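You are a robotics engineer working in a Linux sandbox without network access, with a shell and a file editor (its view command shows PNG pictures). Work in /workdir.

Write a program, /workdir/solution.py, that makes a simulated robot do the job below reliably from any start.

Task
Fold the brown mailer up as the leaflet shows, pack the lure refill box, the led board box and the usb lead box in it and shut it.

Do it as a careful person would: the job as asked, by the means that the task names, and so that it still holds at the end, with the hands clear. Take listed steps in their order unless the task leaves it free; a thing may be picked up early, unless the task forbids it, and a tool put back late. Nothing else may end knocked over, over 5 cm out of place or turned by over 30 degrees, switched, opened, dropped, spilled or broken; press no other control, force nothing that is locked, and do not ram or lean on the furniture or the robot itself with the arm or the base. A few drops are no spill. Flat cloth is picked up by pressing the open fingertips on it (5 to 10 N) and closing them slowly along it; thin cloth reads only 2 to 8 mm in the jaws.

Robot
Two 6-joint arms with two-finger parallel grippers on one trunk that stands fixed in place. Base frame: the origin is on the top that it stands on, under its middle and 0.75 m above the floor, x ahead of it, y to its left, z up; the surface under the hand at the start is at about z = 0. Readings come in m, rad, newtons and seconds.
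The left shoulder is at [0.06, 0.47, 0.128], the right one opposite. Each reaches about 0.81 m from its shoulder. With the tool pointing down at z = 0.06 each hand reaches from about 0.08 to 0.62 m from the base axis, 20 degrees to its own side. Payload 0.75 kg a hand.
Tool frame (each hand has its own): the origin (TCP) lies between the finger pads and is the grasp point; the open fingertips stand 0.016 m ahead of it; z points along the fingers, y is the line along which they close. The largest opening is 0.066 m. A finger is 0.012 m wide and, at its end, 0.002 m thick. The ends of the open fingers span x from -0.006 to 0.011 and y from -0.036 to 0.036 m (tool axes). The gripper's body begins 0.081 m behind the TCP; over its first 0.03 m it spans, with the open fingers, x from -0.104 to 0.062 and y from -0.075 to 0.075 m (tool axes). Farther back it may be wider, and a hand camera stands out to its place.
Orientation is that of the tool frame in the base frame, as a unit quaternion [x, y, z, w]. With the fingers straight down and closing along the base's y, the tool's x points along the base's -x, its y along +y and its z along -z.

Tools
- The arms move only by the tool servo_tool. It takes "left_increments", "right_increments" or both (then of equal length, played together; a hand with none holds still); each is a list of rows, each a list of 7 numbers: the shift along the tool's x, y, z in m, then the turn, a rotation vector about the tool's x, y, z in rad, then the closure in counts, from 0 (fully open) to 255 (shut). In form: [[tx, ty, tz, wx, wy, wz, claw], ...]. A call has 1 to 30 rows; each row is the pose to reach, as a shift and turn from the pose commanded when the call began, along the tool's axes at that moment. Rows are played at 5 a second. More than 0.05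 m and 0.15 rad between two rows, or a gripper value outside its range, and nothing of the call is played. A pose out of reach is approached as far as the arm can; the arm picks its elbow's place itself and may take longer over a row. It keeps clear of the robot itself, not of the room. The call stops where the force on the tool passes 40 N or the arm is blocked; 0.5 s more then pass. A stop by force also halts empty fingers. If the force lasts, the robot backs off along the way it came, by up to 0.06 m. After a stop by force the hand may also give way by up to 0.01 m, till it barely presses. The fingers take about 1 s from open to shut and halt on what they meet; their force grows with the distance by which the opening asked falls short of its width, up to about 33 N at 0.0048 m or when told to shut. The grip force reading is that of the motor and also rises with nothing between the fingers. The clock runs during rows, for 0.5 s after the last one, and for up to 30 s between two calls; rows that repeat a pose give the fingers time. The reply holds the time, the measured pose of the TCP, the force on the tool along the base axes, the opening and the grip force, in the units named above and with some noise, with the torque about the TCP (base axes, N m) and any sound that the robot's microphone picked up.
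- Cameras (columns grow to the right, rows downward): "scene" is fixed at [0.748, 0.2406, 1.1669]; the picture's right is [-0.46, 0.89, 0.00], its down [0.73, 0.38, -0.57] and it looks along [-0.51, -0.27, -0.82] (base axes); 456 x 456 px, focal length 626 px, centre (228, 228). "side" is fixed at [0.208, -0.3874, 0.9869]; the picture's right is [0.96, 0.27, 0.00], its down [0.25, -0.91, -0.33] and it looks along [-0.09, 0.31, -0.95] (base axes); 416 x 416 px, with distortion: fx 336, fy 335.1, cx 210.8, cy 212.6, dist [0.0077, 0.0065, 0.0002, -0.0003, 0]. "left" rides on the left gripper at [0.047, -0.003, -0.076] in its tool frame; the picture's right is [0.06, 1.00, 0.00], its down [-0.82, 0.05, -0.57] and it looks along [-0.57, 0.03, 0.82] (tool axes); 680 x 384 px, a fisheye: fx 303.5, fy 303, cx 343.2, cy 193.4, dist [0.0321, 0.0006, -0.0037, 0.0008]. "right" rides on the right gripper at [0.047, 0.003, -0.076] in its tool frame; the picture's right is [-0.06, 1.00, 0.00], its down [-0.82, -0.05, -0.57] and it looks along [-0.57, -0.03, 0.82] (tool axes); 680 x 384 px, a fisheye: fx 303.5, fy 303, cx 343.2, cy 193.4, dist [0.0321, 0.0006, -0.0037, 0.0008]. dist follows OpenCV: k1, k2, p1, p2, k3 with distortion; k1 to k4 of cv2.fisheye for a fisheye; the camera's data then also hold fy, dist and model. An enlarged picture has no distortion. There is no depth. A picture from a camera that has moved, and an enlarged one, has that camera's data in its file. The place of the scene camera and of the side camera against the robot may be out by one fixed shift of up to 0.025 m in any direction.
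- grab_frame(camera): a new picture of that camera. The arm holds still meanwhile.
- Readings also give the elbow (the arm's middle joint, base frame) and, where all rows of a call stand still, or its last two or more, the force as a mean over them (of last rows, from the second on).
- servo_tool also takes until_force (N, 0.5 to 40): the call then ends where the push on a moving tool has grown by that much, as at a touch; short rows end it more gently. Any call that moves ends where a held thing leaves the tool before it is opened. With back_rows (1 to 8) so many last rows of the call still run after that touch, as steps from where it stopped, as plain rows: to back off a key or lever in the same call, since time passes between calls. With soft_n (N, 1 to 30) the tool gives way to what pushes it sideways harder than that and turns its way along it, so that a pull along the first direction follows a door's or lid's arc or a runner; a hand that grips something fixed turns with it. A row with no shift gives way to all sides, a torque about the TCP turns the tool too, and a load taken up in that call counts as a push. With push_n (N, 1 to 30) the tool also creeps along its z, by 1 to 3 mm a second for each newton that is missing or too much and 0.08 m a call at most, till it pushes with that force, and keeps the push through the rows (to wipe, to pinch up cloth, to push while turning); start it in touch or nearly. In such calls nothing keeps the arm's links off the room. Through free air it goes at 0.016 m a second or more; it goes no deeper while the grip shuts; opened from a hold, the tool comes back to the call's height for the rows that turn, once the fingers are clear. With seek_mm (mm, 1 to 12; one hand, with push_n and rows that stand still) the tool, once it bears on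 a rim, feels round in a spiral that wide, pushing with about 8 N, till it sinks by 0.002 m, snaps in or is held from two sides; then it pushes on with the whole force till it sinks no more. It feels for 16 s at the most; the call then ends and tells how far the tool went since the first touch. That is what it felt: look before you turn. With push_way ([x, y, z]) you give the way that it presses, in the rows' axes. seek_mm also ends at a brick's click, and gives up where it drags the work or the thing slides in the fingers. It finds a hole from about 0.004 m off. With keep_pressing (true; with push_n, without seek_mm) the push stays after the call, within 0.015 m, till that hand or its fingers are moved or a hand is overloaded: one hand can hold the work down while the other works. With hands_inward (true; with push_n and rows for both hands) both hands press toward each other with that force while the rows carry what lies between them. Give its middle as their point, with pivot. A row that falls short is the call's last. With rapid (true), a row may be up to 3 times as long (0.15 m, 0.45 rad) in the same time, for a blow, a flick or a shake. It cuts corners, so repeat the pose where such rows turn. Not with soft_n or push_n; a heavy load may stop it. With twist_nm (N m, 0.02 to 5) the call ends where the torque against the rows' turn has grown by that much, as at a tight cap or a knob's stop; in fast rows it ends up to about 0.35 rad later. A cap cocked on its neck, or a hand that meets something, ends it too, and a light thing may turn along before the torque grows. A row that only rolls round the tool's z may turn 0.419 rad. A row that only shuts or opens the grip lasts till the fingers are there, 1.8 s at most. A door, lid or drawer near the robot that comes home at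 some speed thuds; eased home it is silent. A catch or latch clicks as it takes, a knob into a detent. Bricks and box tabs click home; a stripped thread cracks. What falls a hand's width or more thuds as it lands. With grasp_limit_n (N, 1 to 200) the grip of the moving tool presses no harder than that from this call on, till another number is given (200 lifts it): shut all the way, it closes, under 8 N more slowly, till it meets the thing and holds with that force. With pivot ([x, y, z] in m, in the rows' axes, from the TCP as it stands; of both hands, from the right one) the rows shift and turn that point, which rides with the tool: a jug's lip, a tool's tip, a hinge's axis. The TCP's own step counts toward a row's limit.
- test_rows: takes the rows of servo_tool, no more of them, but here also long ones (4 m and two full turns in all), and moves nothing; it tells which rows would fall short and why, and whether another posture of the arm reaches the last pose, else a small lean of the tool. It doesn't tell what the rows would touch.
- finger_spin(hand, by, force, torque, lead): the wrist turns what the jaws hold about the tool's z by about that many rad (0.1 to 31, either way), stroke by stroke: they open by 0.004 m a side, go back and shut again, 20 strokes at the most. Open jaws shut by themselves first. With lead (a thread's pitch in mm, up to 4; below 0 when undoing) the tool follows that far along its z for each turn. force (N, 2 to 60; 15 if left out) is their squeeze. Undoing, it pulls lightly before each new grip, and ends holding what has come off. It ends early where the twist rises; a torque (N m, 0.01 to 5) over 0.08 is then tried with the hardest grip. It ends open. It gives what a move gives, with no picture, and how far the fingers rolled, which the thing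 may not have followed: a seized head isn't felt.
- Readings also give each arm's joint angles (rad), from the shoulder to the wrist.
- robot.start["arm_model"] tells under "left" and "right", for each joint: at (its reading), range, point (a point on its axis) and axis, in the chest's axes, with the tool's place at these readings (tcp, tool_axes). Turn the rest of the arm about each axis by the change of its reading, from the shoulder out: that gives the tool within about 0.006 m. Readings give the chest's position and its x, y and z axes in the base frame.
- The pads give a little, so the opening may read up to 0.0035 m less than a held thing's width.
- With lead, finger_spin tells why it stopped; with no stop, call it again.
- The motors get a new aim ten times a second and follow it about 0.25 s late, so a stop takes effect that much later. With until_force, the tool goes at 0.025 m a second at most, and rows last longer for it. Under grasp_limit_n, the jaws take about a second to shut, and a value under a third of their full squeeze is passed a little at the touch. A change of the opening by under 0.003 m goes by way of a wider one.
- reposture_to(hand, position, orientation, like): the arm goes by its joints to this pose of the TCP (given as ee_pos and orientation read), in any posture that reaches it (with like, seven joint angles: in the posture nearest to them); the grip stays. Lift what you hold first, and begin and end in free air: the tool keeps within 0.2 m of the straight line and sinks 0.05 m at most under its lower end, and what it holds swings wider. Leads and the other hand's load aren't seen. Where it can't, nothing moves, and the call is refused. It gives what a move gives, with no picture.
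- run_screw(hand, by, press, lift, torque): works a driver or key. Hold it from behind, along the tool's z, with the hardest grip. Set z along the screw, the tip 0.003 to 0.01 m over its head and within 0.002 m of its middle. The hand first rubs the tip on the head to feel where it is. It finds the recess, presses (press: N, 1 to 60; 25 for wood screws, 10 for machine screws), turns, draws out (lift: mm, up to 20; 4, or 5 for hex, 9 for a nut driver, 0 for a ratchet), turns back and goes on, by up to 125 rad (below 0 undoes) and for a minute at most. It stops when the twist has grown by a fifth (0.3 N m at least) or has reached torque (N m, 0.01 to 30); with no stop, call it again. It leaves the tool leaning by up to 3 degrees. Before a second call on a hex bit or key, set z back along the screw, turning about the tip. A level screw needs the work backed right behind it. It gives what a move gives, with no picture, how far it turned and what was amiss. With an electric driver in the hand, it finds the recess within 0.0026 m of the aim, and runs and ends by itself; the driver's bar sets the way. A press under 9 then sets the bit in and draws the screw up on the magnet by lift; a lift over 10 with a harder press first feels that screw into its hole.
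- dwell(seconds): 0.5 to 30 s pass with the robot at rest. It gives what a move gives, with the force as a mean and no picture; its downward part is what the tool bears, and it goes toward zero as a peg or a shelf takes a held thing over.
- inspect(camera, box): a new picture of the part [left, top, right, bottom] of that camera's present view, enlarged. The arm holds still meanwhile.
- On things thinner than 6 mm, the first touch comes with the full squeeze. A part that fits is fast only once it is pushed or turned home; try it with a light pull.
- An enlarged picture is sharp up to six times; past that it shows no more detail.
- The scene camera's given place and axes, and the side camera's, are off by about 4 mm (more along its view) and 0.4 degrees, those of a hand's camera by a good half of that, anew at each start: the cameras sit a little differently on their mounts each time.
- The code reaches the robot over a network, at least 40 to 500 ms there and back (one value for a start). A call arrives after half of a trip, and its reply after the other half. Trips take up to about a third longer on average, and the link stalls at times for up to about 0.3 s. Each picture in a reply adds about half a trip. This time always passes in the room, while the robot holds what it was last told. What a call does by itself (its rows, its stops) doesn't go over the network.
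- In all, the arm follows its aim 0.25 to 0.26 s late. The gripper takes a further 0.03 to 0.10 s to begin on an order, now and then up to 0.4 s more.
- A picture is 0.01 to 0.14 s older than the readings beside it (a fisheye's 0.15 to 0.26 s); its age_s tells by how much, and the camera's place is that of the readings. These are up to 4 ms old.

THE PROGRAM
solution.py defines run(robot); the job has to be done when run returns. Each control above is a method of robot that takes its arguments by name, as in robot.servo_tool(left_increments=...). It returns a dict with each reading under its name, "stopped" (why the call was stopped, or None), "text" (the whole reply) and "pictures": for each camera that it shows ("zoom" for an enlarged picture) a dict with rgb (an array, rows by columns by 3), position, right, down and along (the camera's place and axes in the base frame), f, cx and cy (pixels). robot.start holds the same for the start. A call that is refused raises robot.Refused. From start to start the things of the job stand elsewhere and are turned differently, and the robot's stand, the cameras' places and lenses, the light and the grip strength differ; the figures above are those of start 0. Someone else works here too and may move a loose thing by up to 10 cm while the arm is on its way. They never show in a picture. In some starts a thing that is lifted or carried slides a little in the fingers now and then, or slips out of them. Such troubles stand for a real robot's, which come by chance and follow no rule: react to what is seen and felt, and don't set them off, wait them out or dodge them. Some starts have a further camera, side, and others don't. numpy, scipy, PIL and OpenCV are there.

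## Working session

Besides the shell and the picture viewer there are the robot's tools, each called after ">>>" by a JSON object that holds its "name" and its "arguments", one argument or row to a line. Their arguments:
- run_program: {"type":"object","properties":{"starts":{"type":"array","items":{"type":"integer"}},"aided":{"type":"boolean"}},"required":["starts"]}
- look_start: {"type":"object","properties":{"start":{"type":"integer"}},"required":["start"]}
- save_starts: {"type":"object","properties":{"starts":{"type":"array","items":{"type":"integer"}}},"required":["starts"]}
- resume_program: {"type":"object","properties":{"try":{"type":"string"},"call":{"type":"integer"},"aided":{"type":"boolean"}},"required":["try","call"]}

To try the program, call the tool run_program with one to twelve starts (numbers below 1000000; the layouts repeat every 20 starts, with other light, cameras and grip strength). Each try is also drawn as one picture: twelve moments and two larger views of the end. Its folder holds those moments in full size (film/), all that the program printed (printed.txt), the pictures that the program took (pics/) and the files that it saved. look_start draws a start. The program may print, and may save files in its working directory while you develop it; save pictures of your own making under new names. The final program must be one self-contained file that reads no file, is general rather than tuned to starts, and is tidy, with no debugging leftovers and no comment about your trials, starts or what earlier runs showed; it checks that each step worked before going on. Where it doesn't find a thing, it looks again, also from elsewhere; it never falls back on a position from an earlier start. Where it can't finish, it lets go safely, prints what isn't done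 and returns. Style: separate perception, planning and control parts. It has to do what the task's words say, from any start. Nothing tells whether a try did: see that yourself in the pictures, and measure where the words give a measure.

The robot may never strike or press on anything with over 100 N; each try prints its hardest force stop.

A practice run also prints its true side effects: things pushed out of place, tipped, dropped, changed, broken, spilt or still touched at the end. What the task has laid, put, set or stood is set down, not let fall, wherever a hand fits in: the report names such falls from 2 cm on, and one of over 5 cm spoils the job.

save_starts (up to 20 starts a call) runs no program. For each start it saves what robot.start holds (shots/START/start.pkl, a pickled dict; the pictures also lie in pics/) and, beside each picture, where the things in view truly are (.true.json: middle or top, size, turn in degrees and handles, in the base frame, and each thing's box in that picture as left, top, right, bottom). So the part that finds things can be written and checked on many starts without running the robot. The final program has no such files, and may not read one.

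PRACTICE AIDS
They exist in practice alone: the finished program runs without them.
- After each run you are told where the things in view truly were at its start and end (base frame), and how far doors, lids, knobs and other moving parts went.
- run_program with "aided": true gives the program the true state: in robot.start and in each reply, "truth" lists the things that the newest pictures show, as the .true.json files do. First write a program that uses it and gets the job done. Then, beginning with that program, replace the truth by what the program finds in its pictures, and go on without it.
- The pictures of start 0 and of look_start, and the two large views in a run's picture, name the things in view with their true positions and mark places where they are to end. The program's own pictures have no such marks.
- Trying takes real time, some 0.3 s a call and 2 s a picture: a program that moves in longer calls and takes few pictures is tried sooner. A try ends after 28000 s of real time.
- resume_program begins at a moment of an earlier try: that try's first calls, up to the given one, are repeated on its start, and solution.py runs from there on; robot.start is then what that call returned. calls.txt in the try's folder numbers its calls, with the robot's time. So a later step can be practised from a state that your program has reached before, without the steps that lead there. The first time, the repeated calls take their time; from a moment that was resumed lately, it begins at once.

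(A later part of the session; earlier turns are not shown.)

```bash
cd /workdir && cat src/e_umoves.py
```

```text
# ---- What is to be done next, by the leaflet's order ----

EARS = [(ear, s) for ear in ("back ear", "front ear") for s in SIDES]
WINGS = [("wing", s) for s in SIDES]
Move = namedtuple("Move", "name crease step")


def front_holds(shape, places, course):
    return pinches(shape, "front", places, course, range(-48, 49, 12))


def rocking(shape, s, degrees):
    """The course on which a hand that holds the front wall tilts the mailer, so that a finger can go in under side s."""
    return [("rock", shape.rocked(s, degrees), NO_FORCE), ("down", shape, NO_FORCE)]


PRIES = [Pry(2, 7.5, 2, 13, 20, 7), Pry(2, 7.5, 2, 15, 20, 11), Pry(3, 7.5, 2, 12, 18, 4)]


def lifting_front(shape, tries):
    """The fingers keep off the front wall's notch."""
    start = shape.degrees("front")
    lean, grip = (45, 25) if start > 32 else (52, 16)
    pry = PRIES[tries % len(PRIES)] if start < 6 else Pry(0, grip, 0, grip, 15, 2)
    return (Shoving if start < 6 else Step)(scissors(shape, "front", (-62, -30, 30, 62), lean, pry))


def overfolding_front(shape, tries):
    return Step(cracks(shape, "front", (-45, 0, 45), min(158 + 4 * tries, 164)))


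def lifting_back(shape, tries, s):
    """Raise back wall and lid together by a wing's far corner, where the back wall's crease is the first to give."""
    level = shape.but({"tipped": 0})
    lifted = level.but({"back": max(shape.degrees("back") + 8, 24)})
    holds = then_straddle(front_holds(shape, (-60, -30, 30, 60), rocking(level, s, 12)), level, 18)
    holds.costs += np.abs(holds.ways.along + s * 60) / 150
    angle = max(86, lifted.degrees("back") + 10)
    return Step(pushes(level, "back", angle, ["lid", *WINGS], {0: (72, s * 90)}, (46, 52), 3, lifted, push=11), holds)


def overfolding_back(shape, tries, s):
    """The fingers take the lid by a wing and then move onto the back wall, so that the lid's own crease holds."""
    spots = {65: (72, s * 95), 110: (22, s * 62), 138: (-9, s * 55)}
    holds = presses(shape, (-158, -146, 146, 158), [0], 14, (20, 30, 40), opening=60)
    holds.costs += np.abs(holds.ways.x - s * 100) / 500
    return Step(pushes(shape, "back", min(148 + 4 * tries, 160), ["lid", *WINGS], spots, (38, 48, 58, 68), 10, push=9), holds)


def folding_ear(shape, tries, name):
    """Fold an ear so far that it rests square; one that stands out would bar the side wall's way."""
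    ear, s = name
    if ear == "front ear":
        strokes = clasps(shape, name, min(165 + 4 * tries, 172), (43, 36), FRONT_Y - 30, (60, 75, 90, 105), 1, 8 + 5 * (tries % 3))
    else:
        spots = {0: (40, -s * (BACK_Y + 30)), 120: (42, -s * (BACK_Y + 24))}
        strokes = pushes(shape, name, min(163 + 4 * tries, 171), [name], spots, (44, 51, 58), 1, follows=(0.3, 0.45, 0.6), gives=12)
    holds = presses(shape, -s * vec(0, 45, 125, 150), (-20, 0, 20), 19, opening=62)
    holds.costs += np.abs(holds.ways.x) / 250
    return Step(strokes, holds)


def righting_back(shape, tries, s):
    """The side wall's top strip can only cap the ears of walls that stand upright."""
    strokes = pushes(shape, "back", 98, ["lid", *WINGS], {0: (72, s * 95)}, (20, 38, 56), rest=84)
    return Step(strokes, presses(shape, (-120, -45, 45, 120), [-20], 16))


def rolling(shape, tries, s):
    """The front wall is held upright meanwhile, or its ear would prop up the top strip."""
    inner, places = ("inner", s), s * vec(30, 45, 60)
    course = [("down", shape.but({"front": 90}), -8 * Z)]
    if shape.at(inner, PANELS[inner].length, 0)[2] > 32:
        return Step(rolls(shape, s), front_holds(shape, places, course))
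    lifted = shape.but({("outer", s): 14, ("top", s): 6, inner: 6})
    return Step(rolls(shape, s, lifted), front_holds(shape, places, rocking(shape, s, 11 if is_rolled(shape, -s) else 8.5) + course))


def seating(shape, tries, s):
    """Press the rolled wall's tabs into their slots, with the fingertips across its top."""
    strokes = presses(shape, [s * 88], (-8, -16), 18 + 3 * tries, (0, 12, 24), level=WALL + CARD, opening=44, leg="fold")
    strokes.costs += np.where(np.abs(strokes.tools[:, 0, 1, 1]) > 0.99, 0, np.inf)
    return Step(strokes)


def folding_wing(shape, tries, s):
    holds = front_holds(shape, (-60, -46, 46, 60), [("down", shape.but({"front": 90}), -8 * Z)])
    return Step(clasps(shape, ("wing", s), min(160 + 5 * tries, 170), (40, 40), LID_Y + 50, (0, 15, 30, 45), 10), holds)


def folding_tuck(shape, tries):
    """The flap is folded only so far that it springs back against the front wall, which keeps the lid shut."""
    angle = 90 + 10 * tries
    course = [("fold", led, NO_FORCE) for led in shape.toward({"tuck": angle}, 7)[1:]]
    course += [("back", led, NO_FORCE) for led in shape.but({"tuck": angle}).toward({"tuck": settled(angle)}, 4)[1:]]
    holds = presses(shape, (-89, 89), (0, 18), 14, (36, 48, 60), level=WALL + CARD)
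    return Step(pinches(shape, "tuck", (-40, 0, 40), course, range(-60, 61, 15)), holds)


def closing(shape, tries):
    return Step(closes(shape, min(5 * tries, 10)), backstops(shape) if lid_angle(shape) < TUCKED else None)


def packing(shape, parcel, level, place, chains, room):
    """The most comfortable way to lift the box at this place, that place (which may be turned about), and the step to stow it."""
    trial = stows(shape, parcel, level, GRASPS)
    strokes = picks(parcel, GRASPS[[trial.sound(i) for i in range(len(GRASPS))]])
    options = [(pick, turned) for turned in (place, place @ planar(0, 0, np.pi))
               for chain in chains.values() for pick in Step.playable(strokes, chain, turned)]
    for pick, turned in sorted(options, key=lambda option: option[0].cost):
        chain = chains[pick.side]
        if room.arm_gap(chain, chain.joints(pose(p=35 * Z) @ turned @ strokes.tools[pick.index]), OPEN).min() > 0:
            return pick, turned, Stowing(stows(shape, parcel, level, strokes.ways[[pick.index]]), pick.side, place)
    raise Trouble(f"the {parcel.name} is out of reach")


def bend(shape, s):
    return shape.degrees(("top", s)) + shape.degrees(("inner", s))


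def is_rolled(shape, s):
    return shape.degrees(("outer", s)) > 80 and bend(shape, s) > 165


def latched(sides):
    """The angles of the creases that are fixed once the tabs of these sides are in their slots."""
    angles = {"front ear": 90, "back ear": 90, "outer": 90, "top": 80, "inner": 99.5}
    walls = dict.fromkeys(("front", "back") if len(sides) == 2 else (), rad(90))
    return {**walls, **{(part, s): rad(angle) for part, angle in angles.items() for s in sides}}


class Agenda:
    """Tells which moves are due for a shape. A crease that has been tried is let off with a little less each time."""

    def __init__(self):
        self.tries, self.clicked = Counter(), set()

    def note(self, move, sounds):
        """Take note of a move that has been made, and of what was heard meanwhile."""
        self.tries[move.name] += 1
        if move.name[0] == "roll":
            self.tries["seat", ("top", move.crease[1])] = 0
        if move.name[0] in ("roll", "seat") and "click" in sounds:
            self.clicked.add(move.crease[1])

    def short(self, shape, crease, name, degrees, leeway=1.5):
        return shape.degrees(crease) < degrees - leeway * self.tries[name, crease]

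    def move(self, name, crease, step, *more):
        return Move((name, crease), crease, lambda shape: step(shape, self.tries[name, crease], *more))

    def walls(self, shape):
        """The moves of which one is due for the four walls to stand; none when they do."""
        short, move = functools.partial(self.short, shape), self.move
        if all(shape.degrees(ear) < 45 for ear in EARS):
            if shape.degrees("back") < 3 and short("front", "lift", 58):
                return [move("lift", "front", lifting_front)]
            if shape.degrees("back") < 3 and short("front", "overfold", 90, 7):
                return [move("overfold", "front", overfolding_front)]
            if shape.degrees("back") < 20 or shape.folds.get("tipped"):
                return [move("lift", "back", lifting_back, s) for s in SIDES]
            if short("back", "overfold", 90, 7):
                return [move("overfold", "back", overfolding_back, s) for s in SIDES]
        open_sides = [s for s in SIDES if not is_rolled(shape, s)]
        for s in set(SIDES) - set(open_sides) - self.clicked:
            if self.tries["seat", ("top", s)] < 2:
                return [move("seat", ("top", s), seating, s)]
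        loose = [ear for ear in EARS if ear[1] in open_sides and short(ear, "fold", 81)]
        if loose:
            return [move("fold", ear, folding_ear, ear) for ear in loose if ear[0] == "back ear" or ("back ear", ear[1]) not in loose]
        if len(open_sides) == 2 and short("back", "right", 83, 3):
            return [move("right", "back", righting_back, s) for s in SIDES]
        return [move("roll", ("inner", s), rolling, s) for s in open_sides]

    def lid(self, shape):
        """The moves of which one is due for the lid to be shut with wings and flap inside; none when it is."""
        if lid_angle(shape) >= 86:
            return []
        if lid_angle(shape) < 35:
            loose = [wing for wing in WINGS if self.short(shape, wing, "fold", 88)]
            if loose:
                return [self.move("fold", wing, folding_wing, wing[1]) for wing in loose]
            if self.short(shape, "tuck", "fold", 30):
                return [self.move("fold", "tuck", folding_tuck)]
        return [self.move("close", "lid", closing)]
```

```bash
cd /workdir && sed -n 1,340p src/e_strokes.py
```

```text
# ---- Strokes: what a hand does to the mailer, laid out in the mailer's own frame ----

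TUCKED, SHOVE = 66, 14
SIDE_WALL = ("outer", "top", "inner", "front ear", "back ear")


class Shape:
    """The mailer folded in some way, in its own frame."""

    def __init__(self, folds, place=np.eye(4)):
        self.folds, self.place = folds, place
        self.frames = Mailer(place, folds).frames()

    def degrees(self, name):
        return float(np.degrees(self.folds[name]))

    def but(self, changes):
        """The same with some creases at other angles, given in degrees."""
        return Shape({**self.folds, **{name: rad(angle) for name, angle in changes.items()}}, self.place)

    def rocked(self, s, degrees):
        """The same tilted so that side s goes up, with its lowest point just off the table."""
        tilt = pose(turn(-s * rad(degrees) * Y))
        return Shape(self.folds, pose(p=(5 - apply(tilt, card_points(self.frames))[:, 2].min()) * Z) @ tilt)

    def toward(self, changes, count):
        """The shapes on the way from this one to those changes."""
        return [self.but({name: (1 - share) * self.degrees(name) + share * angle for name, angle in changes.items()})
                for share in np.linspace(0, 1, count)]

    def at(self, name, reach, along, depth=0.0):
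        """Points given from a panel's hinge: toward its end, along the hinge, and off its middle plane (inward)."""
        panel = PANELS[name]
        return apply(self.frames[name], panel.hinge + scaled(reach, panel.outward) + scaled(along, panel.axis) + scaled(depth, Z))

    def way(self, name, direction):
        return self.frames[name][:3, :3] @ direction

    def cloud(self):
        """Points on the card and their panels; of what lies flat only a few, sunk out of the fingertips' way."""
        points = card_points(self.frames)
        raised = points[:, 2] > 6
        return (np.vstack([points[raised], points[~raised][::40] - 9 * Z]),
                np.append(CARD_PANELS[raised], CARD_PANELS[~raised][::40]))

    def behind(self, names, R, reach, along, opening=0.0, finger=0, gap=0.0):
        """Where a fingertip is when it just touches the first panel's outer face there, or its flank any of the panels."""
        normal, spot = self.way(names[0], Z), self.at(names[0], reach, along, -CARD / 2)
        rim = np.vstack([apply(self.frames[name], EDGES.point[EDGES.panel == NAMES.index(name)] - CARD / 2 * Z) for name in names])
        local = ((rim - spot[..., None, :]) @ R + finger_end(opening, finger)[..., None, :]).astype(np.float32)
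        depth = tip_extent(R, normal)
        for normals, offsets in list(zip(PIECE_NORMALS, piece_offsets(opening)))[:len(FINGERS):2]:
            slope = (normal @ R @ normals.T).astype(np.float32).T[..., None] + 1e-9
            passes = (offsets.astype(np.float32)[:, None, None] - np.moveaxis(local @ normals.T.astype(np.float32), -1, 0)) / slope
            enters, leaves = np.where(slope < 0, passes, -np.inf).max(0), np.where(slope > 0, passes, np.inf).min(0)
            depth = np.maximum(depth, np.where(enters < leaves, leaves, 0).max(-1))
        return spot - scaled(depth + gap, normal)


Phase = namedtuple("Phase", "leg shape opening force squeeze touching")


class Strokes:
    """Many ways to do one thing: the phases are common to all, the tool's poses differ."""

    MARGINS = vec(*[2] * len(FINGERS), *[8] * len(PALM))

    def __init__(self, touches, ways, costs, grip=(200, 200), wait=0, stride=9.0):
        """grip limits the jaws' force as they take hold, and afterward; wait is how many seconds the crease is held.

        stride is how far the tool goes in one row while it folds.
        """
        self.touches, self.ways, self.costs = np.array([name in touches for name in NAMES]), ways, costs
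        self.grip, self.wait, self.stride = grip, wait, stride
        self.phases, self.poses, self.verdicts = [], [], {}

    def add(self, leg, shape, R, point, opening, finger=0, force=NO_FORCE, squeeze=0.0, touching=True):
        """A phase with the end of one finger's pad (finger -1 or 1, 0 for between both) at the point."""
        self.poses.append(stack_poses(R, point - (R @ finger_end(opening, finger)[..., None])[..., 0]))
        self.phases.append(Phase(leg, shape, opening, force, squeeze, touching))

    def tools(self):
        return np.stack(self.poses, 1)

    def openings(self):
        return vec(*(phase.opening for phase in self.phases))

    def above_table(self):
        lows = np.min([hand_lows(tools, phase.opening) for tools, phase in zip(self.poses, self.phases)], 0)
        return (lows[:, :len(FINGERS)].min(1) > -2.5) & (lows[:, len(FINGERS):].min(1) > 8)

    def clears(self, index, cloud=None):
        """Whether the hand keeps off all card but what its fingers are to touch; while it holds, off the card in the cloud."""
        for i, (tool, phase) in list(enumerate(zip(self.tools[index], self.phases)))[::-1]:
            points, panels = cloud if cloud and i >= self.holding[0] else phase.shape.cloud
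            gaps = hand_distances(tool, phase.opening, points)
            if phase.touching:
                gaps[:len(FINGERS), self.touches[panels]] = np.inf
            if (gaps.min(1) < self.MARGINS).any():
                return False
        return True

    def sound(self, index):
        if index not in self.verdicts:
            self.verdicts[index] = self.above_table[index] and self.clears(index)
        return self.verdicts[index]

    def swept(self, count=None):
        """The card in all shapes that it takes during the first so many phases."""
        clouds = [shape.cloud for shape in {id(phase.shape): phase.shape for phase in self.phases[:count]}.values()]
        points, panels = (np.concatenate(part) for part in zip(*clouds))
        kept = np.unique(np.round(points / 7) @ vec(1, 1e3, 1e6), return_index=True)[1]
        return points[kept], panels[kept]

    def holding(self):
        """The phase in which a holding hand stays while the other works."""
        return [max(i for i, phase in enumerate(self.phases) if phase.leg in ("grip", "down", "shift"))]

    def shape_after(self, leg):
        return [phase.shape for phase in self.phases if phase.leg == leg][-1]

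    def keys(self, index, place, *legs):
        return [Key(place @ tool, phase.opening, place[:3, :3] @ phase.force, phase.squeeze)
                for tool, phase in zip(self.tools[index], self.phases) if phase.leg in legs]


def combinations(**options):
    """All combinations of the options, as a record array."""
    return np.rec.fromarrays([grid.ravel() for grid in np.meshgrid(*options.values())], names=list(options))


def finger_end(opening, finger):
    return vec(TIP_X, 0, TIP) + scaled(finger * opening / 2, Y)


def leaning(outward, out, aside, flip):
    """Tools that close along `outward` and lean that way by `out` and along the crease by `aside` degrees."""
    out, aside = rad(out), rad(aside)
    up = scaled(np.cos(aside), scaled(np.cos(out), Z) + scaled(np.sin(out), outward)) + scaled(np.sin(aside), np.cross(outward, Z))
    closing = scaled(flip, scaled(np.cos(out), outward) - scaled(np.sin(out), Z))
    return np.stack([np.cross(up, closing), closing, -up], -1)


def pointing(azimuth, lean, roll):
    """Tools whose hand leans toward the azimuth; all in degrees."""
    return spin(2, rad(azimuth)) @ spin(1, rad(lean)) @ spin(2, rad(roll)) @ np.diag([-1.0, 1, -1])


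def tip_extent(R, direction):
    """How far the shut fingers' end stands out from its middle in a direction."""
    return np.abs(direction @ R) @ vec(6, 2.3, 0)


def settled(degrees):
    """About where a crease comes to rest after being folded so far."""
    return max(0.62 * degrees - 8, 0)


def stand_on(strokes, shape, R, anvil, opening, height, press):
    """The phases in which the inner fingertip comes straight down on the card from a height."""
    inner = -strokes.ways.flip
    strokes.add("hover", shape, R, anvil + height * Z, opening, inner)
    strokes.add("near", shape, R, anvil + 4 * Z, opening, inner)
    strokes.add("set", shape, R, anvil, opening, inner, press / 5)
    strokes.add("set", shape, R, anvil, opening, inner, press)


def feel_for_edge(strokes, shape, outward, R, anvil, opening, press):
    """The same for flat card: the outer fingertip slides over the table till it shoves the card's edge along."""
    ways = strokes.ways
    steep, edge = leaning(outward, 9, ways.aside, ways.flip), anvil + (opening + SHOVE) * outward - CARD * Z
    for leg, beyond, height, force in (("hover", 12, 16, 0), ("near", 12, 4, 0), ("set", 12, 0, 3), ("set", 0, 0, 3), ("set", -SHOVE, 0, 3)):
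        strokes.add(leg, shape, steep, edge + beyond * outward + height * Z, opening, ways.flip, -force * Z)
    strokes.add("set", shape, R, anvil, opening, -ways.flip, press / 3)
    strokes.add("set", shape, R, anvil, opening, -ways.flip, press)


def on_card(panel, ways, reach):
    """Where a fingertip stands on the flat card, so far from a panel's hinge."""
    return panel.hinge + scaled(ways.along, panel.axis) + reach * panel.outward + scaled(CARD / 2 + 6 * np.abs(np.sin(rad(ways.aside))), Z)


Pry = namedtuple("Pry", "tilt first_grip eased grip press drag")


def scissors(shape, name, places, lean, pry):
    """One fingertip stands on a panel's crease while the other grips its end; then the hand rolls over.

    A flat panel is taken gently. The hand then bears down and drags inward, so that the inner finger doesn't slide.
    A panel that already stands steeply slides up the finger as the jaws shut, till it is pinched.
    """
    panel, start, press = PANELS[name], shape.degrees(name), -pry.press * Z
    length, flat, steep = panel.length, start < 6, start > 32
    seat = 3.5 if flat else max(length * np.cos(rad(start)) - 59.5, -0.8)
    after = shape.but({name: settled(lean + (78 if steep else start))})

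    def span(lead):
        return max(length * (np.cos(rad(lead)) - 0.15 * np.sin(rad(lead)) * (not flat)) - seat, 2)

    def add(leg, angle):
        lead = start + (90 - start) * steep * angle / lean
        turned, rolled = shape.but({name: lead + angle}), turn(panel.axis * rad(angle)) @ R
        point = anvil + (2.3 + seat * flat) * np.sin(rad(angle)) * Z
        bearing = flat * np.interp(angle, (0, 2, 30, 52), (0, 1, 1, 0))
        force = (1 + 0.25 * bearing) * press - pry.drag * np.sqrt(bearing) * panel.outward
        strokes.add(leg, turned, rolled, point, span(lead), inner, force, 12 + 4 * flat)
        return turned, rolled, point, span(lead)

    ways = combinations(along=places, aside=(-32, -16, 0, 16, 32), flip=(-1, 1))
    strokes = Strokes([name, panel.parent], ways, np.abs(ways.aside) / 40, grip=(pry.first_grip, pry.grip), stride=9 if steep else 1.5 if flat else 3)
    R, inner = leaning(panel.outward, pry.tilt, ways.aside, ways.flip), -ways.flip
    anvil = on_card(panel, ways, seat - SHOVE * flat)
    if flat:
        feel_for_edge(strokes, shape, panel.outward, R, anvil, span(0), press)
        for angle in np.zeros(4):
            add("grip", angle)
        for angle in np.linspace(0, pry.eased, 4)[1:]:
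            add("raise", angle)
        for angle in (pry.eased, pry.eased, pry.eased, 8, 16, 24):
            add("fold", angle)
    else:
        stand_on(strokes, shape, R, anvil, min(span(start) + 22, 65), 14 + length * np.sin(rad(start)), press)
        add("grip", 0)
        add("fold", lean / 3)
    add("fold", lean * 2 / 3)
    turned, R, point, opening = add("fold", lean)
    strokes.add("open", turned, R, point, opening, inner, press / 3)
    strokes.add("open", turned, R, point, OPEN, inner, press / 3)
    strokes.add("leave", after, R, point + 3 * Z, OPEN, inner)
    strokes.add("leave", after, R, point + 10 * Z - (50 if steep else 25) * R[..., 2], OPEN, inner)
    return strokes


def cracks(shape, name, places, angle):
    """Like a nutcracker: one fingertip stands well inside a raised wall, the other presses the wall down toward it."""
    panel, start, press, lean = PANELS[name], shape.degrees(name), -15 * Z, 32
    inside = min(58 - panel.length * np.cos(rad(start)), 44)
    ways = combinations(along=places, aside=(-32, -16, 0, 16, 32), flip=(-1, 1))
    strokes = Strokes([name, panel.parent], ways, np.abs(ways.aside) / 40, wait=10)
    after = shape.but({name: settled(angle) + 2})

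    def span(wall, hand):
        wall, between = rad(wall), rad(wall - hand)
        at_tip = (inside * np.sin(wall) + CARD / 2) / np.sin(between)
        at_end = inside * np.cos(rad(hand)) + panel.length * (np.cos(between) - 0.14 * np.sin(between))
        return min(max(at_tip, at_end), 65)

    def add(leg, shape, hand, opening, **more):
        strokes.add(leg, shape, leaning(panel.outward, -hand, ways.aside, ways.flip), anvil, opening, -ways.flip, **more)

    anvil = on_card(panel, ways, -inside)
    stand_on(strokes, shape, leaning(panel.outward, 0, ways.aside, ways.flip), anvil, 65, 77, press)
    for wall, hand in ((max(start, 85), lean / 2), (100, lean), (125, lean), (angle, lean)):
        add("fold", shape.but({name: wall}), hand, span(wall, hand), force=press, squeeze=3.0 * (wall > 100))
    add("open", shape.but({name: 125}), lean, span(125, lean), force=press / 2)
    add("open", after, lean, 65, force=press / 4)
    add("leave", after, 10, 65, force=press / 8)
    anvil = anvil + 75 * Z
    add("leave", after, 10, 65)
    return strokes


def pinches(shape, name, places, course, asides=range(-45, 46, 15), thickness=CARD):
    """Pinch a panel's end and lead it through a course of legs, shapes and forces."""
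    panel, depth, wide = PANELS[name], 23 - thickness, thickness + 23
    ways = combinations(along=places, aside=asides, flip=(-1, 1))
    strokes = Strokes([name] if thickness == CARD else [(part, name[1]) for part in SIDE_WALL], ways, np.abs(ways.aside) / 60)
    held, grasp = leaning(panel.outward, 90, ways.aside, ways.flip), (name, panel.length - depth, ways.along, (thickness - CARD) / 2)
    R, spot = shape.way(name, held), shape.at(*grasp)
    strokes.add("hover", shape, R, spot - scaled(depth - 2 + 26 / np.cos(rad(ways.aside)), R[..., 2]), wide, touching=False)
    strokes.add("near", shape, R, spot, wide)
    for leg, led, force in [("grip", shape, NO_FORCE), *course]:
        R, spot = led.way(name, held), led.at(*grasp)
        strokes.add(leg, led, R, spot, thickness, force=force, squeeze=9)
    strokes.add("open", led, R, spot, wide + 10)
    strokes.add("leave", led, R, spot - 45 * R[..., 2], wide + 10)
    return strokes


def then_straddle(strokes, shape, push):
    """Go on from pinches of the front wall: the outer finger stays against it, and the inner comes down on the floor."""
    del strokes.phases[-2:], strokes.poses[-2:]
    ways = strokes.ways
    R, anvil = leaning(-Y, 0, ways.aside, ways.flip), on_card(PANELS["front"], ways, -61)
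    for leg, ahead, height, share in (("shift", 4, 40, 0), ("shift", 1, 8, 0), ("shift", 0, 0, 0.3), ("shift", 0, 0, 1),
                                      ("leave", 3, 5, 0), ("leave", 14, 40, 0), ("leave", 14, 80, 0)):
        strokes.add(leg, shape, R, anvil - ahead * Y - scaled(height / -R[:, 2, 2], R[..., 2]), OPEN, -ways.flip, -share * push * Z)
    return strokes


def slip_under(strokes, shape, R, tip, aside):
    """The phases in which the shut fingers come down beside flat card, and go in under it once it is rocked up."""
    strokes.add("hover", shape, R, tip + 1.25 * aside + 20 * Z, 0, touching=False)
    strokes.add("near", shape, R, tip + aside, 0, touching=False)


def pushes(shape, crease, angle, names, spots, leans, wait=0, lifted=None, follows=(0, 0.25, 0.5), gives=0, rest=None, push=0):
    """Fold a crease to an angle by pushing on the first of the named panels from behind with the shut fingers.

    spots gives the fingertips' place on the panel (reach, along) for angles of the crease.
    Where the panel lies flat, lifted is the shape in which it rests on the fingers at first.
    The hand turns along with the panel by one of the shares in follows; the panel's parent gives by some degrees.
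    Over the last stretch the arm adds a push of so many newtons.
    """
    first, name, parent = lifted or shape, names[0], PANELS[crease].parent
    start, hinge = first.degrees(crease), shape.way(crease, PANELS[crease].axis)
    way, after = first.toward({crease: angle}, 8), shape.but({crease: rest or max(settled(angle - 6), start)})
    if gives:
        way = [pushed.but({parent: shape.degrees(parent) + gives * np.cos(pushed.folds[crease])}) for pushed in way]
        after = after.but({parent: min(shape.degrees(parent), 76)})
    ways = combinations(azimuth=range(0, 360, 15), lean=leans, roll=range(0, 360, 45), follow=follows, rise=(0, 20)[:1 + bool(gives)])

    def turned(pushed):
        share = (pushed.degrees(crease) - start) / (angle - start)
        follow = Rotation.from_rotvec(scaled(ways.follow * share * rad(angle - start), hinge)).as_matrix()
        return follow @ pointing(ways.azimuth, ways.lean - ways.rise * max(share, 0) ** 2, ways.roll)

    def spot(pushed):
        return [np.interp(pushed.degrees(crease), list(spots), part) for part in zip(*spots.values())]

    fingers = np.array([turned(pushed)[..., 2] for pushed in way])
    facing = np.array([z @ pushed.way(name, Z) for z, pushed in zip(fingers, way)])
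    outward = np.sign(spot(first)[1]) * shape.way(name, PANELS[name].axis)
    from_side = fingers[0] @ outward < -0.45 if len(names) > 1 else True
    apt = from_side & (facing.min(0) > (-0.45 if len(names) > 1 else -0.3)) & (facing[-1] > -0.25) & (fingers.max(0)[:, 2] < -0.2)
    ways, facing = ways[apt], facing[[0, -1]][:, apt]
    strokes = Strokes([*names, crease], ways, ways.lean / 200 + ways.follow / 4 + 0.5 * ramp(facing, 0.2, -0.45).sum(0), wait=wait)

    def tips(pushed, gap=0.0):
        return turned(pushed), pushed.behind(names, turned(pushed), *spot(pushed), gap=gap)

    def add(leg, pushed, gap=0.0, back=0.0):
        R, tip = tips(pushed, gap)
```

```bash
cd /workdir && sed -n 340,670p src/e_strokes.py
```

```text
        R, tip = tips(pushed, gap)
        force = push * ramp(pushed.degrees(crease), angle - 30, angle) * pushed.way(name, Z)
        strokes.add(leg, pushed, R, tip - back * R[..., 2], 0, force=force, touching=not gap)

    if lifted:
        slip_under(strokes, shape, *tips(lifted), 24 * outward + 28 * Y)
        add("near", lifted)
    else:
        add("hover", shape, 9, 35)
        add("near", shape, 9)
    for pushed in way[1:]:
        add("fold", pushed)
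    for pushed in way[-2::-1]:
        if pushed.folds[crease] > after.folds[crease]:
            add("back", pushed)
    add("back", after, 12)
    add("leave", after, 14, 35)
    return strokes


def rolls(shape, s, lifted=None):
    """Raise a side wall and roll its inner wall in: one finger pushes the inner wall round, the other backs the outer.

    The push comes close to the inner wall's root, so that the top strip's crease gives first and the strip caps the ears.
    """
    outer, top, inner, ears = ("outer", s), ("top", s), ("inner", s), [("front ear", s), ("back ear", s)]
    first = lifted or shape
    start, bent = first.degrees(outer), first.degrees(top) + first.degrees(inner)
    ways = combinations(along=(-24, -12, 0, 12, 24), aside=(-30, -20, -10, 0, 10, 20, 30), flip=(-1, 1))
    strokes = Strokes([outer, top, inner, *ears], ways, np.abs(ways.aside) / 50 + np.abs(ways.along) / 100)

    def tips(raised, rolled, lean, reach, gap=0.0):
        strip = np.interp(rolled, (bent, max(bent + 1, 102)), (first.degrees(top), 90))
        now = shape.but({outer: raised, top: strip, inner: rolled - strip, **dict.fromkeys(ears if raised > 80 else (), 90)})
        R = leaning(s * X, lean, ways.aside, ways.flip)
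        tip, outward = now.behind([inner], R, reach, ways.along, gap=gap), now.way(inner, s * X)
        return now, R, tip + scaled(np.maximum(tip_extent(R, Z) + 4 - tip[:, 2], 0) / max(outward[2], 0.3), outward)

    def add(leg, raised, rolled, lean, reach, opening=None, gap=0.0, back=0.0):
        now, R, tip = tips(raised, rolled, lean, reach, gap)
        if opening is None:
            opening = min((OUTER_X + 2.5 - np.median(s * tip[:, 0])) / np.cos(rad(lean)), OPEN)
        strokes.add(leg, now, R, tip - back * R[..., 2], opening, -ways.flip, touching=not gap)
        return now, R

    reach = np.interp(start + bent, (35, 70), (42, 34))
    if lifted:
        slip_under(strokes, shape, *tips(start, bent, 46, reach)[1:], 32 * s * X)
        add("near", start, bent, 46, reach, 0)
    else:
        add("hover", start, bent, 46, reach, 0, gap=4, back=30)
        add("near", start, bent, 46, reach, 0, gap=4)
    for raised, opening in zip(np.linspace(start, 90, 6)[1:], (0, 0, 15, 40, 55)):
        add("raise", raised, bent + 6, 48 - raised / 12, 40 - raised / 5.5, opening)
    for rolled, opening in zip(np.linspace(bent + 6, max(bent + 12, 98), 4)[1:], (55, 50, None)):
        add("fold", 90, rolled, 42 - rolled / 12, 24, opening)
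    add("fold", 90, 112, 24, 28)
    add("finish", 90, 130, 15, 36)
    add("finish", 90, 146, 7, 45)
    done = add("finish", 90, 159, 0, 51)[0].but({top: 90, inner: 90})
    middle = done.at(outer, 14, ways.along, (TOP_X - INNER_X) / -2)

    def clamp(leg, lean, opening, shift=NO_FORCE, **more):
        strokes.add(leg, done, leaning(s * X, lean, ways.aside, ways.flip), middle + shift, opening, **more)

    for leg, lean, push in (("clamp", 0, 0), ("latch", 3, 0), ("latch", -10, 10), ("latch", -3, 4)):
        clamp(leg, lean, 10, force=-push * Z, squeeze=10)
    clamp("ease", 0, 15)
    clamp("open", 0, 30)
    clamp("open", 0, OPEN, 14 * s * X + 12 * Z)
    clamp("leave", 0, OPEN, 14 * s * X + 69 * Z)
    return strokes


def presses(shape, xs, ys, push=16.0, leans=(0, 16, 32, 46), turns=range(0, 360, 45), level=CARD, opening=0, leg="grip"):
    """Hold the mailer by pressing the fingertips on card that lies flat, or on top of a side wall."""
    ways = combinations(x=xs, y=ys, azimuth=range(0, 360, 30), lean=leans, roll=(0, 180) if opening else turns)
    ways = ways[(ways.lean > 0) | (ways.azimuth == 0) | bool(opening)]
    strokes = Strokes([(part, s) for part in SIDE_WALL for s in SIDES] * (level > CARD), ways, ways.lean / 80)
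    R = pointing(ways.azimuth, ways.lean, ways.roll)
    tip = np.column_stack([ways.x, ways.y, level + tip_extent(R, Z)])
    strokes.add("hover", shape, R, tip + 12 * Z - 25 * R[..., 2], opening)
    strokes.add("near", shape, R, tip + 5 * Z, opening)
    strokes.add("set", shape, R, tip, opening, force=-push / 5 * Z)
    strokes.add(leg, shape, R, tip, opening, force=-push * Z)
    strokes.add("leave", shape, R, tip + 5 * Z, opening)
    strokes.add("leave", shape, R, tip + 12 * Z - 25 * R[..., 2], opening)
    return strokes


def backstops(shape):
    """Keep the mailer from sliding back by standing the open fingertips against its back wall; one of them, if the hand is swung aside."""
    ways = combinations(x=(-24, 0, 24), lean=(44, 50, 56), swing=(-40, -20, 0, 20, 40), flip=(-1, 1))
    strokes = Strokes(["back"], ways, np.abs(ways.x) / 100 + np.abs(ways.swing) / 80 + 0.3 * (ways.swing != 0))
    R = spin(2, rad(ways.swing)) @ leaning(X, 0, -ways.lean, ways.flip)
    tips = shape.at("back", 45, ways.x, -CARD / 2) + scaled(tip_extent(R, Y), Y)
    for leg, gap, back in (("hover", 10, 30), ("near", 6, 0), ("grip", -1.5, 0), ("leave", 10, 30)):
        strokes.add(leg, shape, R, tips + gap * Y - back * R[..., 2], OPEN, -np.sign(ways.swing) * ways.flip)
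    return strokes


def clasps(shape, name, angle, reaches, y, asides, wait, gives=0):
    """Fold a flap onto its panel: one finger pushes it round, the other goes behind the panel, and the jaws close on both.

    y tells where the fingertips are in the flat blank. The hand leans from the side toward the blank's end by one of the asides.
    reaches are the fingertip's first and last distance from the crease; the panel gives way by some millimetres at first.
    """
    s, parent = name[1], PANELS[name].parent
    start, rest = shape.degrees(name), settled(angle)
    ways = combinations(aside=asides, swing=(0, 14, 28), flip=(-1, 1))
    strokes = Strokes([name, parent], ways, np.abs(ways.aside - np.mean(asides)) / 80 + ways.swing / 60, wait=wait)

    def add(leg, folded, gap=0.0, back=0.0):
        now, out = shape.but({name: folded}), np.interp(folded, (0, 120, 160), (112, 96, 88))
        R = shape.way(parent, leaning(s * X, out + ways.swing * ramp(folded, 90, 0), -s * np.sign(y) * ways.aside, ways.flip))
        reach = np.interp(folded, (30, 120), reaches)
        tip = now.behind([name], R, reach, -s * y, gap=gap) if folded < 125 else now.at(name, reach, -s * y, -CARD / 2)
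        tip = tip + (leg == "fold") * gives * ramp(folded, 110, 30) * shape.way(parent, Z)
        height = reach * np.sin(rad(folded)) + CARD
        opening = min(ramp(folded, 25, 60) * (height + 24 * ramp(folded, 140, 100) + gap), OPEN)
        strokes.add(leg, now, R, tip - back * R[..., 2], opening, -ways.flip, squeeze=1.5 * (folded > 125), touching=not gap)

    add("hover", start, 9, 40)
    add("near", start, 9)
    for folded in (15, 30, 45, 60, 80, 100, 120, 140):
        if folded > start + 5:
            add("fold", folded)
    add("fold", angle)
    for folded in (140, 120):
        add("back", folded)
    add("back", rest, 8)
    add("leave", rest, 10, 40)
    return strokes


def lid_angle(shape):
    """How far the lid has come down from upright, in degrees."""
    return shape.degrees("back") + shape.degrees("lid") - 90


def closes(shape, extra):
    """Bring the lid down with one fingertip, while the other bends the tuck flap and leads it in behind the front wall.

    The first fingertip then presses the lid home.
    """
    ways = combinations(along=(-30, 0, 30), aside=(-30, -15, 0, 15, 30), flip=(-1, 1))
    strokes = Strokes(["tuck", "lid", "front"], ways, np.abs(ways.aside) / 50 + np.abs(ways.along) / 100, wait=20, stride=7)
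    first, bent, span = lid_angle(shape), shape.degrees("tuck"), 44

    def add(leg, lid, tuck, lean, name, reach, opening, pushes=(0, 0), gap=0.0):
        now, R = shape.but({"lid": lid + 90 - shape.degrees("back"), "tuck": tuck}), leaning(-Y, lean, ways.aside, ways.flip)
        tip = now.at(name, reach, ways.along, -CARD / 2) + scaled(6 * np.abs(np.sin(rad(ways.aside))) + gap, Z)
        force = pushes[0] * now.way("lid", Z) + pushes[1] * now.way("tuck", Z)
        strokes.add(leg, now, R, tip, opening, ways.flip if name == "tuck" else -ways.flip, force)

    def lead(leg, lid, tuck, reach=33, **more):
        both_touch = lid - np.degrees(np.arccos((reach * np.sin(rad(tuck)) + CARD / 2) / span))
        add(leg, lid, tuck, max(both_touch, -12), "tuck", reach, span, **more)

    def press(leg, lid, lean, **more):
        add(leg, lid, 92, lean, "lid", 64, 60, **more)

    if first < TUCKED:
        lead("hover", first, bent, gap=45)
        lead("near", first, bent, gap=9)
        for lid, tuck, pushes in ((first + 8, 65, (0, 2)), (25, 88, (1, 3)), (36, 92, (2, 3)), (46, 104, (2, 4))):
            lead("fold", min(max(lid, first + 4), 52), max(tuck, bent + 15), pushes=pushes)
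        for lid, tuck, reach in ((55, 117, 33), (64, 118, 32), (71, 114, 29)):
            lead("fold", lid, tuck + extra, reach, pushes=(4, 6))
        press("fold", 73, 2, pushes=(3, 0))
    else:
        press("hover", first, -8, gap=35)
        press("near", first, -8, gap=6)
    for lid, lean, push in ((83, -6, 5), (91, -8, 10 + extra / 2)):
        if lid > first:
            press("fold", lid, lean, pushes=(push, 0))
    press("open", 90, -8, gap=4)
    press("leave", 90, -8, gap=50)
    return strokes


GRASPS = combinations(aside=range(14, 39, 3), flip=(-1, 1))


def picks(parcel, grasps):
    """Lift a small box by its long sides; laid out in that box's frame."""
    strokes = Strokes([], grasps, np.abs(grasps.aside - 20) / 20 + (grasps.flip < 0), grip=(15, 15))
    R, tips = leaning(X, 0, grasps.aside, grasps.flip), 5 * Z
    for leg, back, ahead in (("hover", 85, 32), ("near", 28, 0), ("set", 0, 0)):
        strokes.add(leg, None, R, tips + R @ vec(ahead, 0, -back), OPEN)
    for leg, back in (("grip", 0), ("leave", 85)):
        strokes.add(leg, None, R, tips - back * R[..., 2], parcel.size[0], squeeze=OPEN)
    return strokes


def stows(shape, parcel, level, grasps):
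    """Set a small box down in the middle of the mailer, which is filled up to a level. The lid may give way a little."""
    strokes = Strokes([], grasps, np.zeros(len(grasps)))
    R, tips = leaning(X, 0, grasps.aside, grasps.flip), vec(0, 4, level + 5)
    shape, above = shape.but({"lid": 83 - shape.degrees("back")}), WALL + 28 - level
    for leg, height in (("hover", above), ("near", 10), ("set", -1.5)):
        strokes.add(leg, shape, R, tips + height * Z, parcel.size[0], squeeze=OPEN)
    for leg, height in (("open", 0), ("leave", above)):
        strokes.add(leg, shape, R, tips + height * Z, OPEN)
    return strokes


# ---- Which arm plays which stroke, and where the mailer has to stand for it ----

class Choice(namedtuple("Choice", "cost side strokes index joints")):
    def keys(self, place, *legs):
        return self.strokes.keys(self.index, place, *legs)


Plan = namedtuple("Plan", "cost work hold")


def comfort(q):
    """The cost of playing each row of postures; infinite where the arm cannot."""
    room = joint_room(q).min(-1)
    smooth = np.abs(np.diff(q, axis=-2)).max((-1, -2), initial=0) < 1.3
    cramped = ramp(q[..., 2].max(-1), 2.2, 2.6)
    return np.where((room > 0) & smooth, 2 * ramp(room, 0.45, 0) ** 2 + ramp(q[..., 4].min(-1), 0.8, 0.2) + 1.5 * cramped, np.inf)


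class Step:
    """The strokes that would do one step, and the holds of which the other hand has to take one."""

    def __init__(self, strokes, holds=None, sides=tuple(SHOULDERS)):
        self.strokes, self.holds, self.sides = strokes, holds, sides
        self.held = len(list(itertools.takewhile(lambda phase: phase.leg != "finish", strokes.phases)))
        self.swept = strokes.swept()
        first = strokes.phases[0].shape.frames
        moves = [any(np.abs(phase.shape.frames[name] - first[name]).max() > 0.01 for phase in strokes.phases) for name in NAMES]
        self.moving = self.swept[0][np.array(moves if any(moves) else strokes.touches)[self.swept[1]] & (self.swept[0][:, 2] > 0)]
        if holds and any(phase.leg == "rock" for phase in holds.phases):
            points = holds.shape_after("rock").cloud[0]
            self.moving = np.vstack([self.moving, points[points[:, 2] > 0]])
        while_held = strokes.swept(self.held)
        self.hold_clears = functools.cache(lambda index: holds.above_table[index] and holds.clears(index, while_held))

    def pairings(self):
        """The holding hand's phases, each with those of the working hand that go with it."""
        legs = [phase.leg for phase in self.strokes.phases[:self.held]]
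        meanwhile = {"rock": ("hover", "near"), "down": ("near",)}
        last = self.holds.holding[0]
        return [(last, np.array(legs) != "")] + [(i, np.isin(legs, meanwhile[phase.leg]))
                                                 for i, phase in enumerate(self.holds.phases[:last]) if phase.leg in meanwhile]

    @staticmethod
    def playable(strokes, chain, place):
        indices = np.flatnonzero(strokes.above_table)
        q = chain.joints(place @ strokes.tools[indices])
        costs = comfort(q) + strokes.costs[indices]
        for i in np.argsort(costs)[:np.isfinite(costs).sum()]:
            yield Choice(costs[i], chain.side, strokes, indices[i], q[i])

    def room_left(self, room, places):
        """How far the moving card stays from the fixed things, and the fingertips from the table's rim."""
        tips = self.strokes.tools[0] @ vec(0, 0, TIP, 1)
        spots = np.vstack([PANELS["floor"].outline, tips[tips[:, 2] < 12, :2]])
        return np.minimum(room.card_gap(places, self.moving), room.support(places, spots) + 20)

    def choose(self, chains, room, place, margin=0):
        """The best stroke and arm for it with the mailer at this place, and a hold that keeps out of its way."""
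        def free(choice):
            return room.arm_gap(chains[choice.side], choice.joints, choice.strokes.openings, coarse=True).min() > 10 + margin

        if self.room_left(room, place[None])[0] < -3:
            return None
        options = heapq.merge(*(self.playable(self.strokes, chains[side], place) for side in self.sides), key=lambda c: c.cost)
        grips, best = {}, None
        for work in itertools.islice((c for c in options if self.strokes.sound(c.index) and free(c)), 10):
            if self.holds is None:
                return Plan(work.cost, work, None)
            if best and work.cost > best.work.cost + 0.3:
                break
            other = OTHER[work.side]
            if other not in grips:
                grips[other] = (c for c in self.playable(self.holds, chains[other], place) if self.hold_clears(c.index) and free(c))
            grips[other], holds = itertools.tee(grips[other])
            body = Body(chains[work.side], work.joints[:self.held], self.strokes.openings[:self.held])
            for hold in itertools.islice(holds, 120):
                if best and work.cost + hold.cost > best.cost:
                    break
                if all(body.gaps(Body(chains[other], hold.joints[[i]], self.holds.openings[i]))[meanwhile].min() > 26 + margin
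                       for i, meanwhile in self.pairings):
                    best = Plan(work.cost + hold.cost, work, hold)
        return best

    def promise(self, chains, places):
        """For many places at once, about what the step would cost there if only the arms' reach counted."""
        def least(strokes, good, phases):
            if strokes is None:
                return dict.fromkeys(chains, 0)
            order = np.random.default_rng(0).permutation(np.flatnonzero(strokes.above_table))
            picked = list(itertools.islice(filter(good, order), 30))
            tools = strokes.tools[picked][:, phases]
            return {side: np.concatenate([
                (comfort(chain.joints(part[:, None, None] @ tools)[..., None, :]).max(-1) + strokes.costs[picked]).min(-1, initial=np.inf)
                for part in np.array_split(places, len(places) // 200 + 1)]) for side, chain in chains.items()}

        last = max(i for i, phase in enumerate(self.strokes.phases) if phase.leg in ("fold", "finish", "set"))
        works, holds = least(self.strokes, self.strokes.sound, [1, (1 + last) // 2, last]), least(self.holds, self.hold_clears, [2])
        return np.min([works[side] + holds[OTHER[side]] for side in self.sides], 0)


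class Shoving(Step):
    """A step that pushes the flat blank some way toward its lid, where it must not run into board or leaflet."""

    def room_left(self, room, places):
        ahead = EDGES.point[(EDGES.outward[:, 1] > 0.3) & ~EDGES.crease][::3] + (SHOVE + 12) * Y
        gaps = room.things_gap(ahead @ np.swapaxes(places[:, :3, :3], 1, 2) + places[:, None, :3, 3])
        return np.minimum(super().room_left(room, places), gaps.min(1) + 6)


class Stowing(Step):
    """A step for the arm that has to fetch a box first, for which it needs room beside the mailer."""

    def __init__(self, strokes, side, source):
        super().__init__(strokes, sides=[side])
        self.source = source

    def room_left(self, room, places):
        spots = (np.linalg.inv(places) @ self.source)[:, :2, 3]
        needed = np.where(self.swept[0][::5, 2] > WALL + 10, 150, 75)
        return (cdist(spots, self.swept[0][::5, :2]) - needed).min(1)
```

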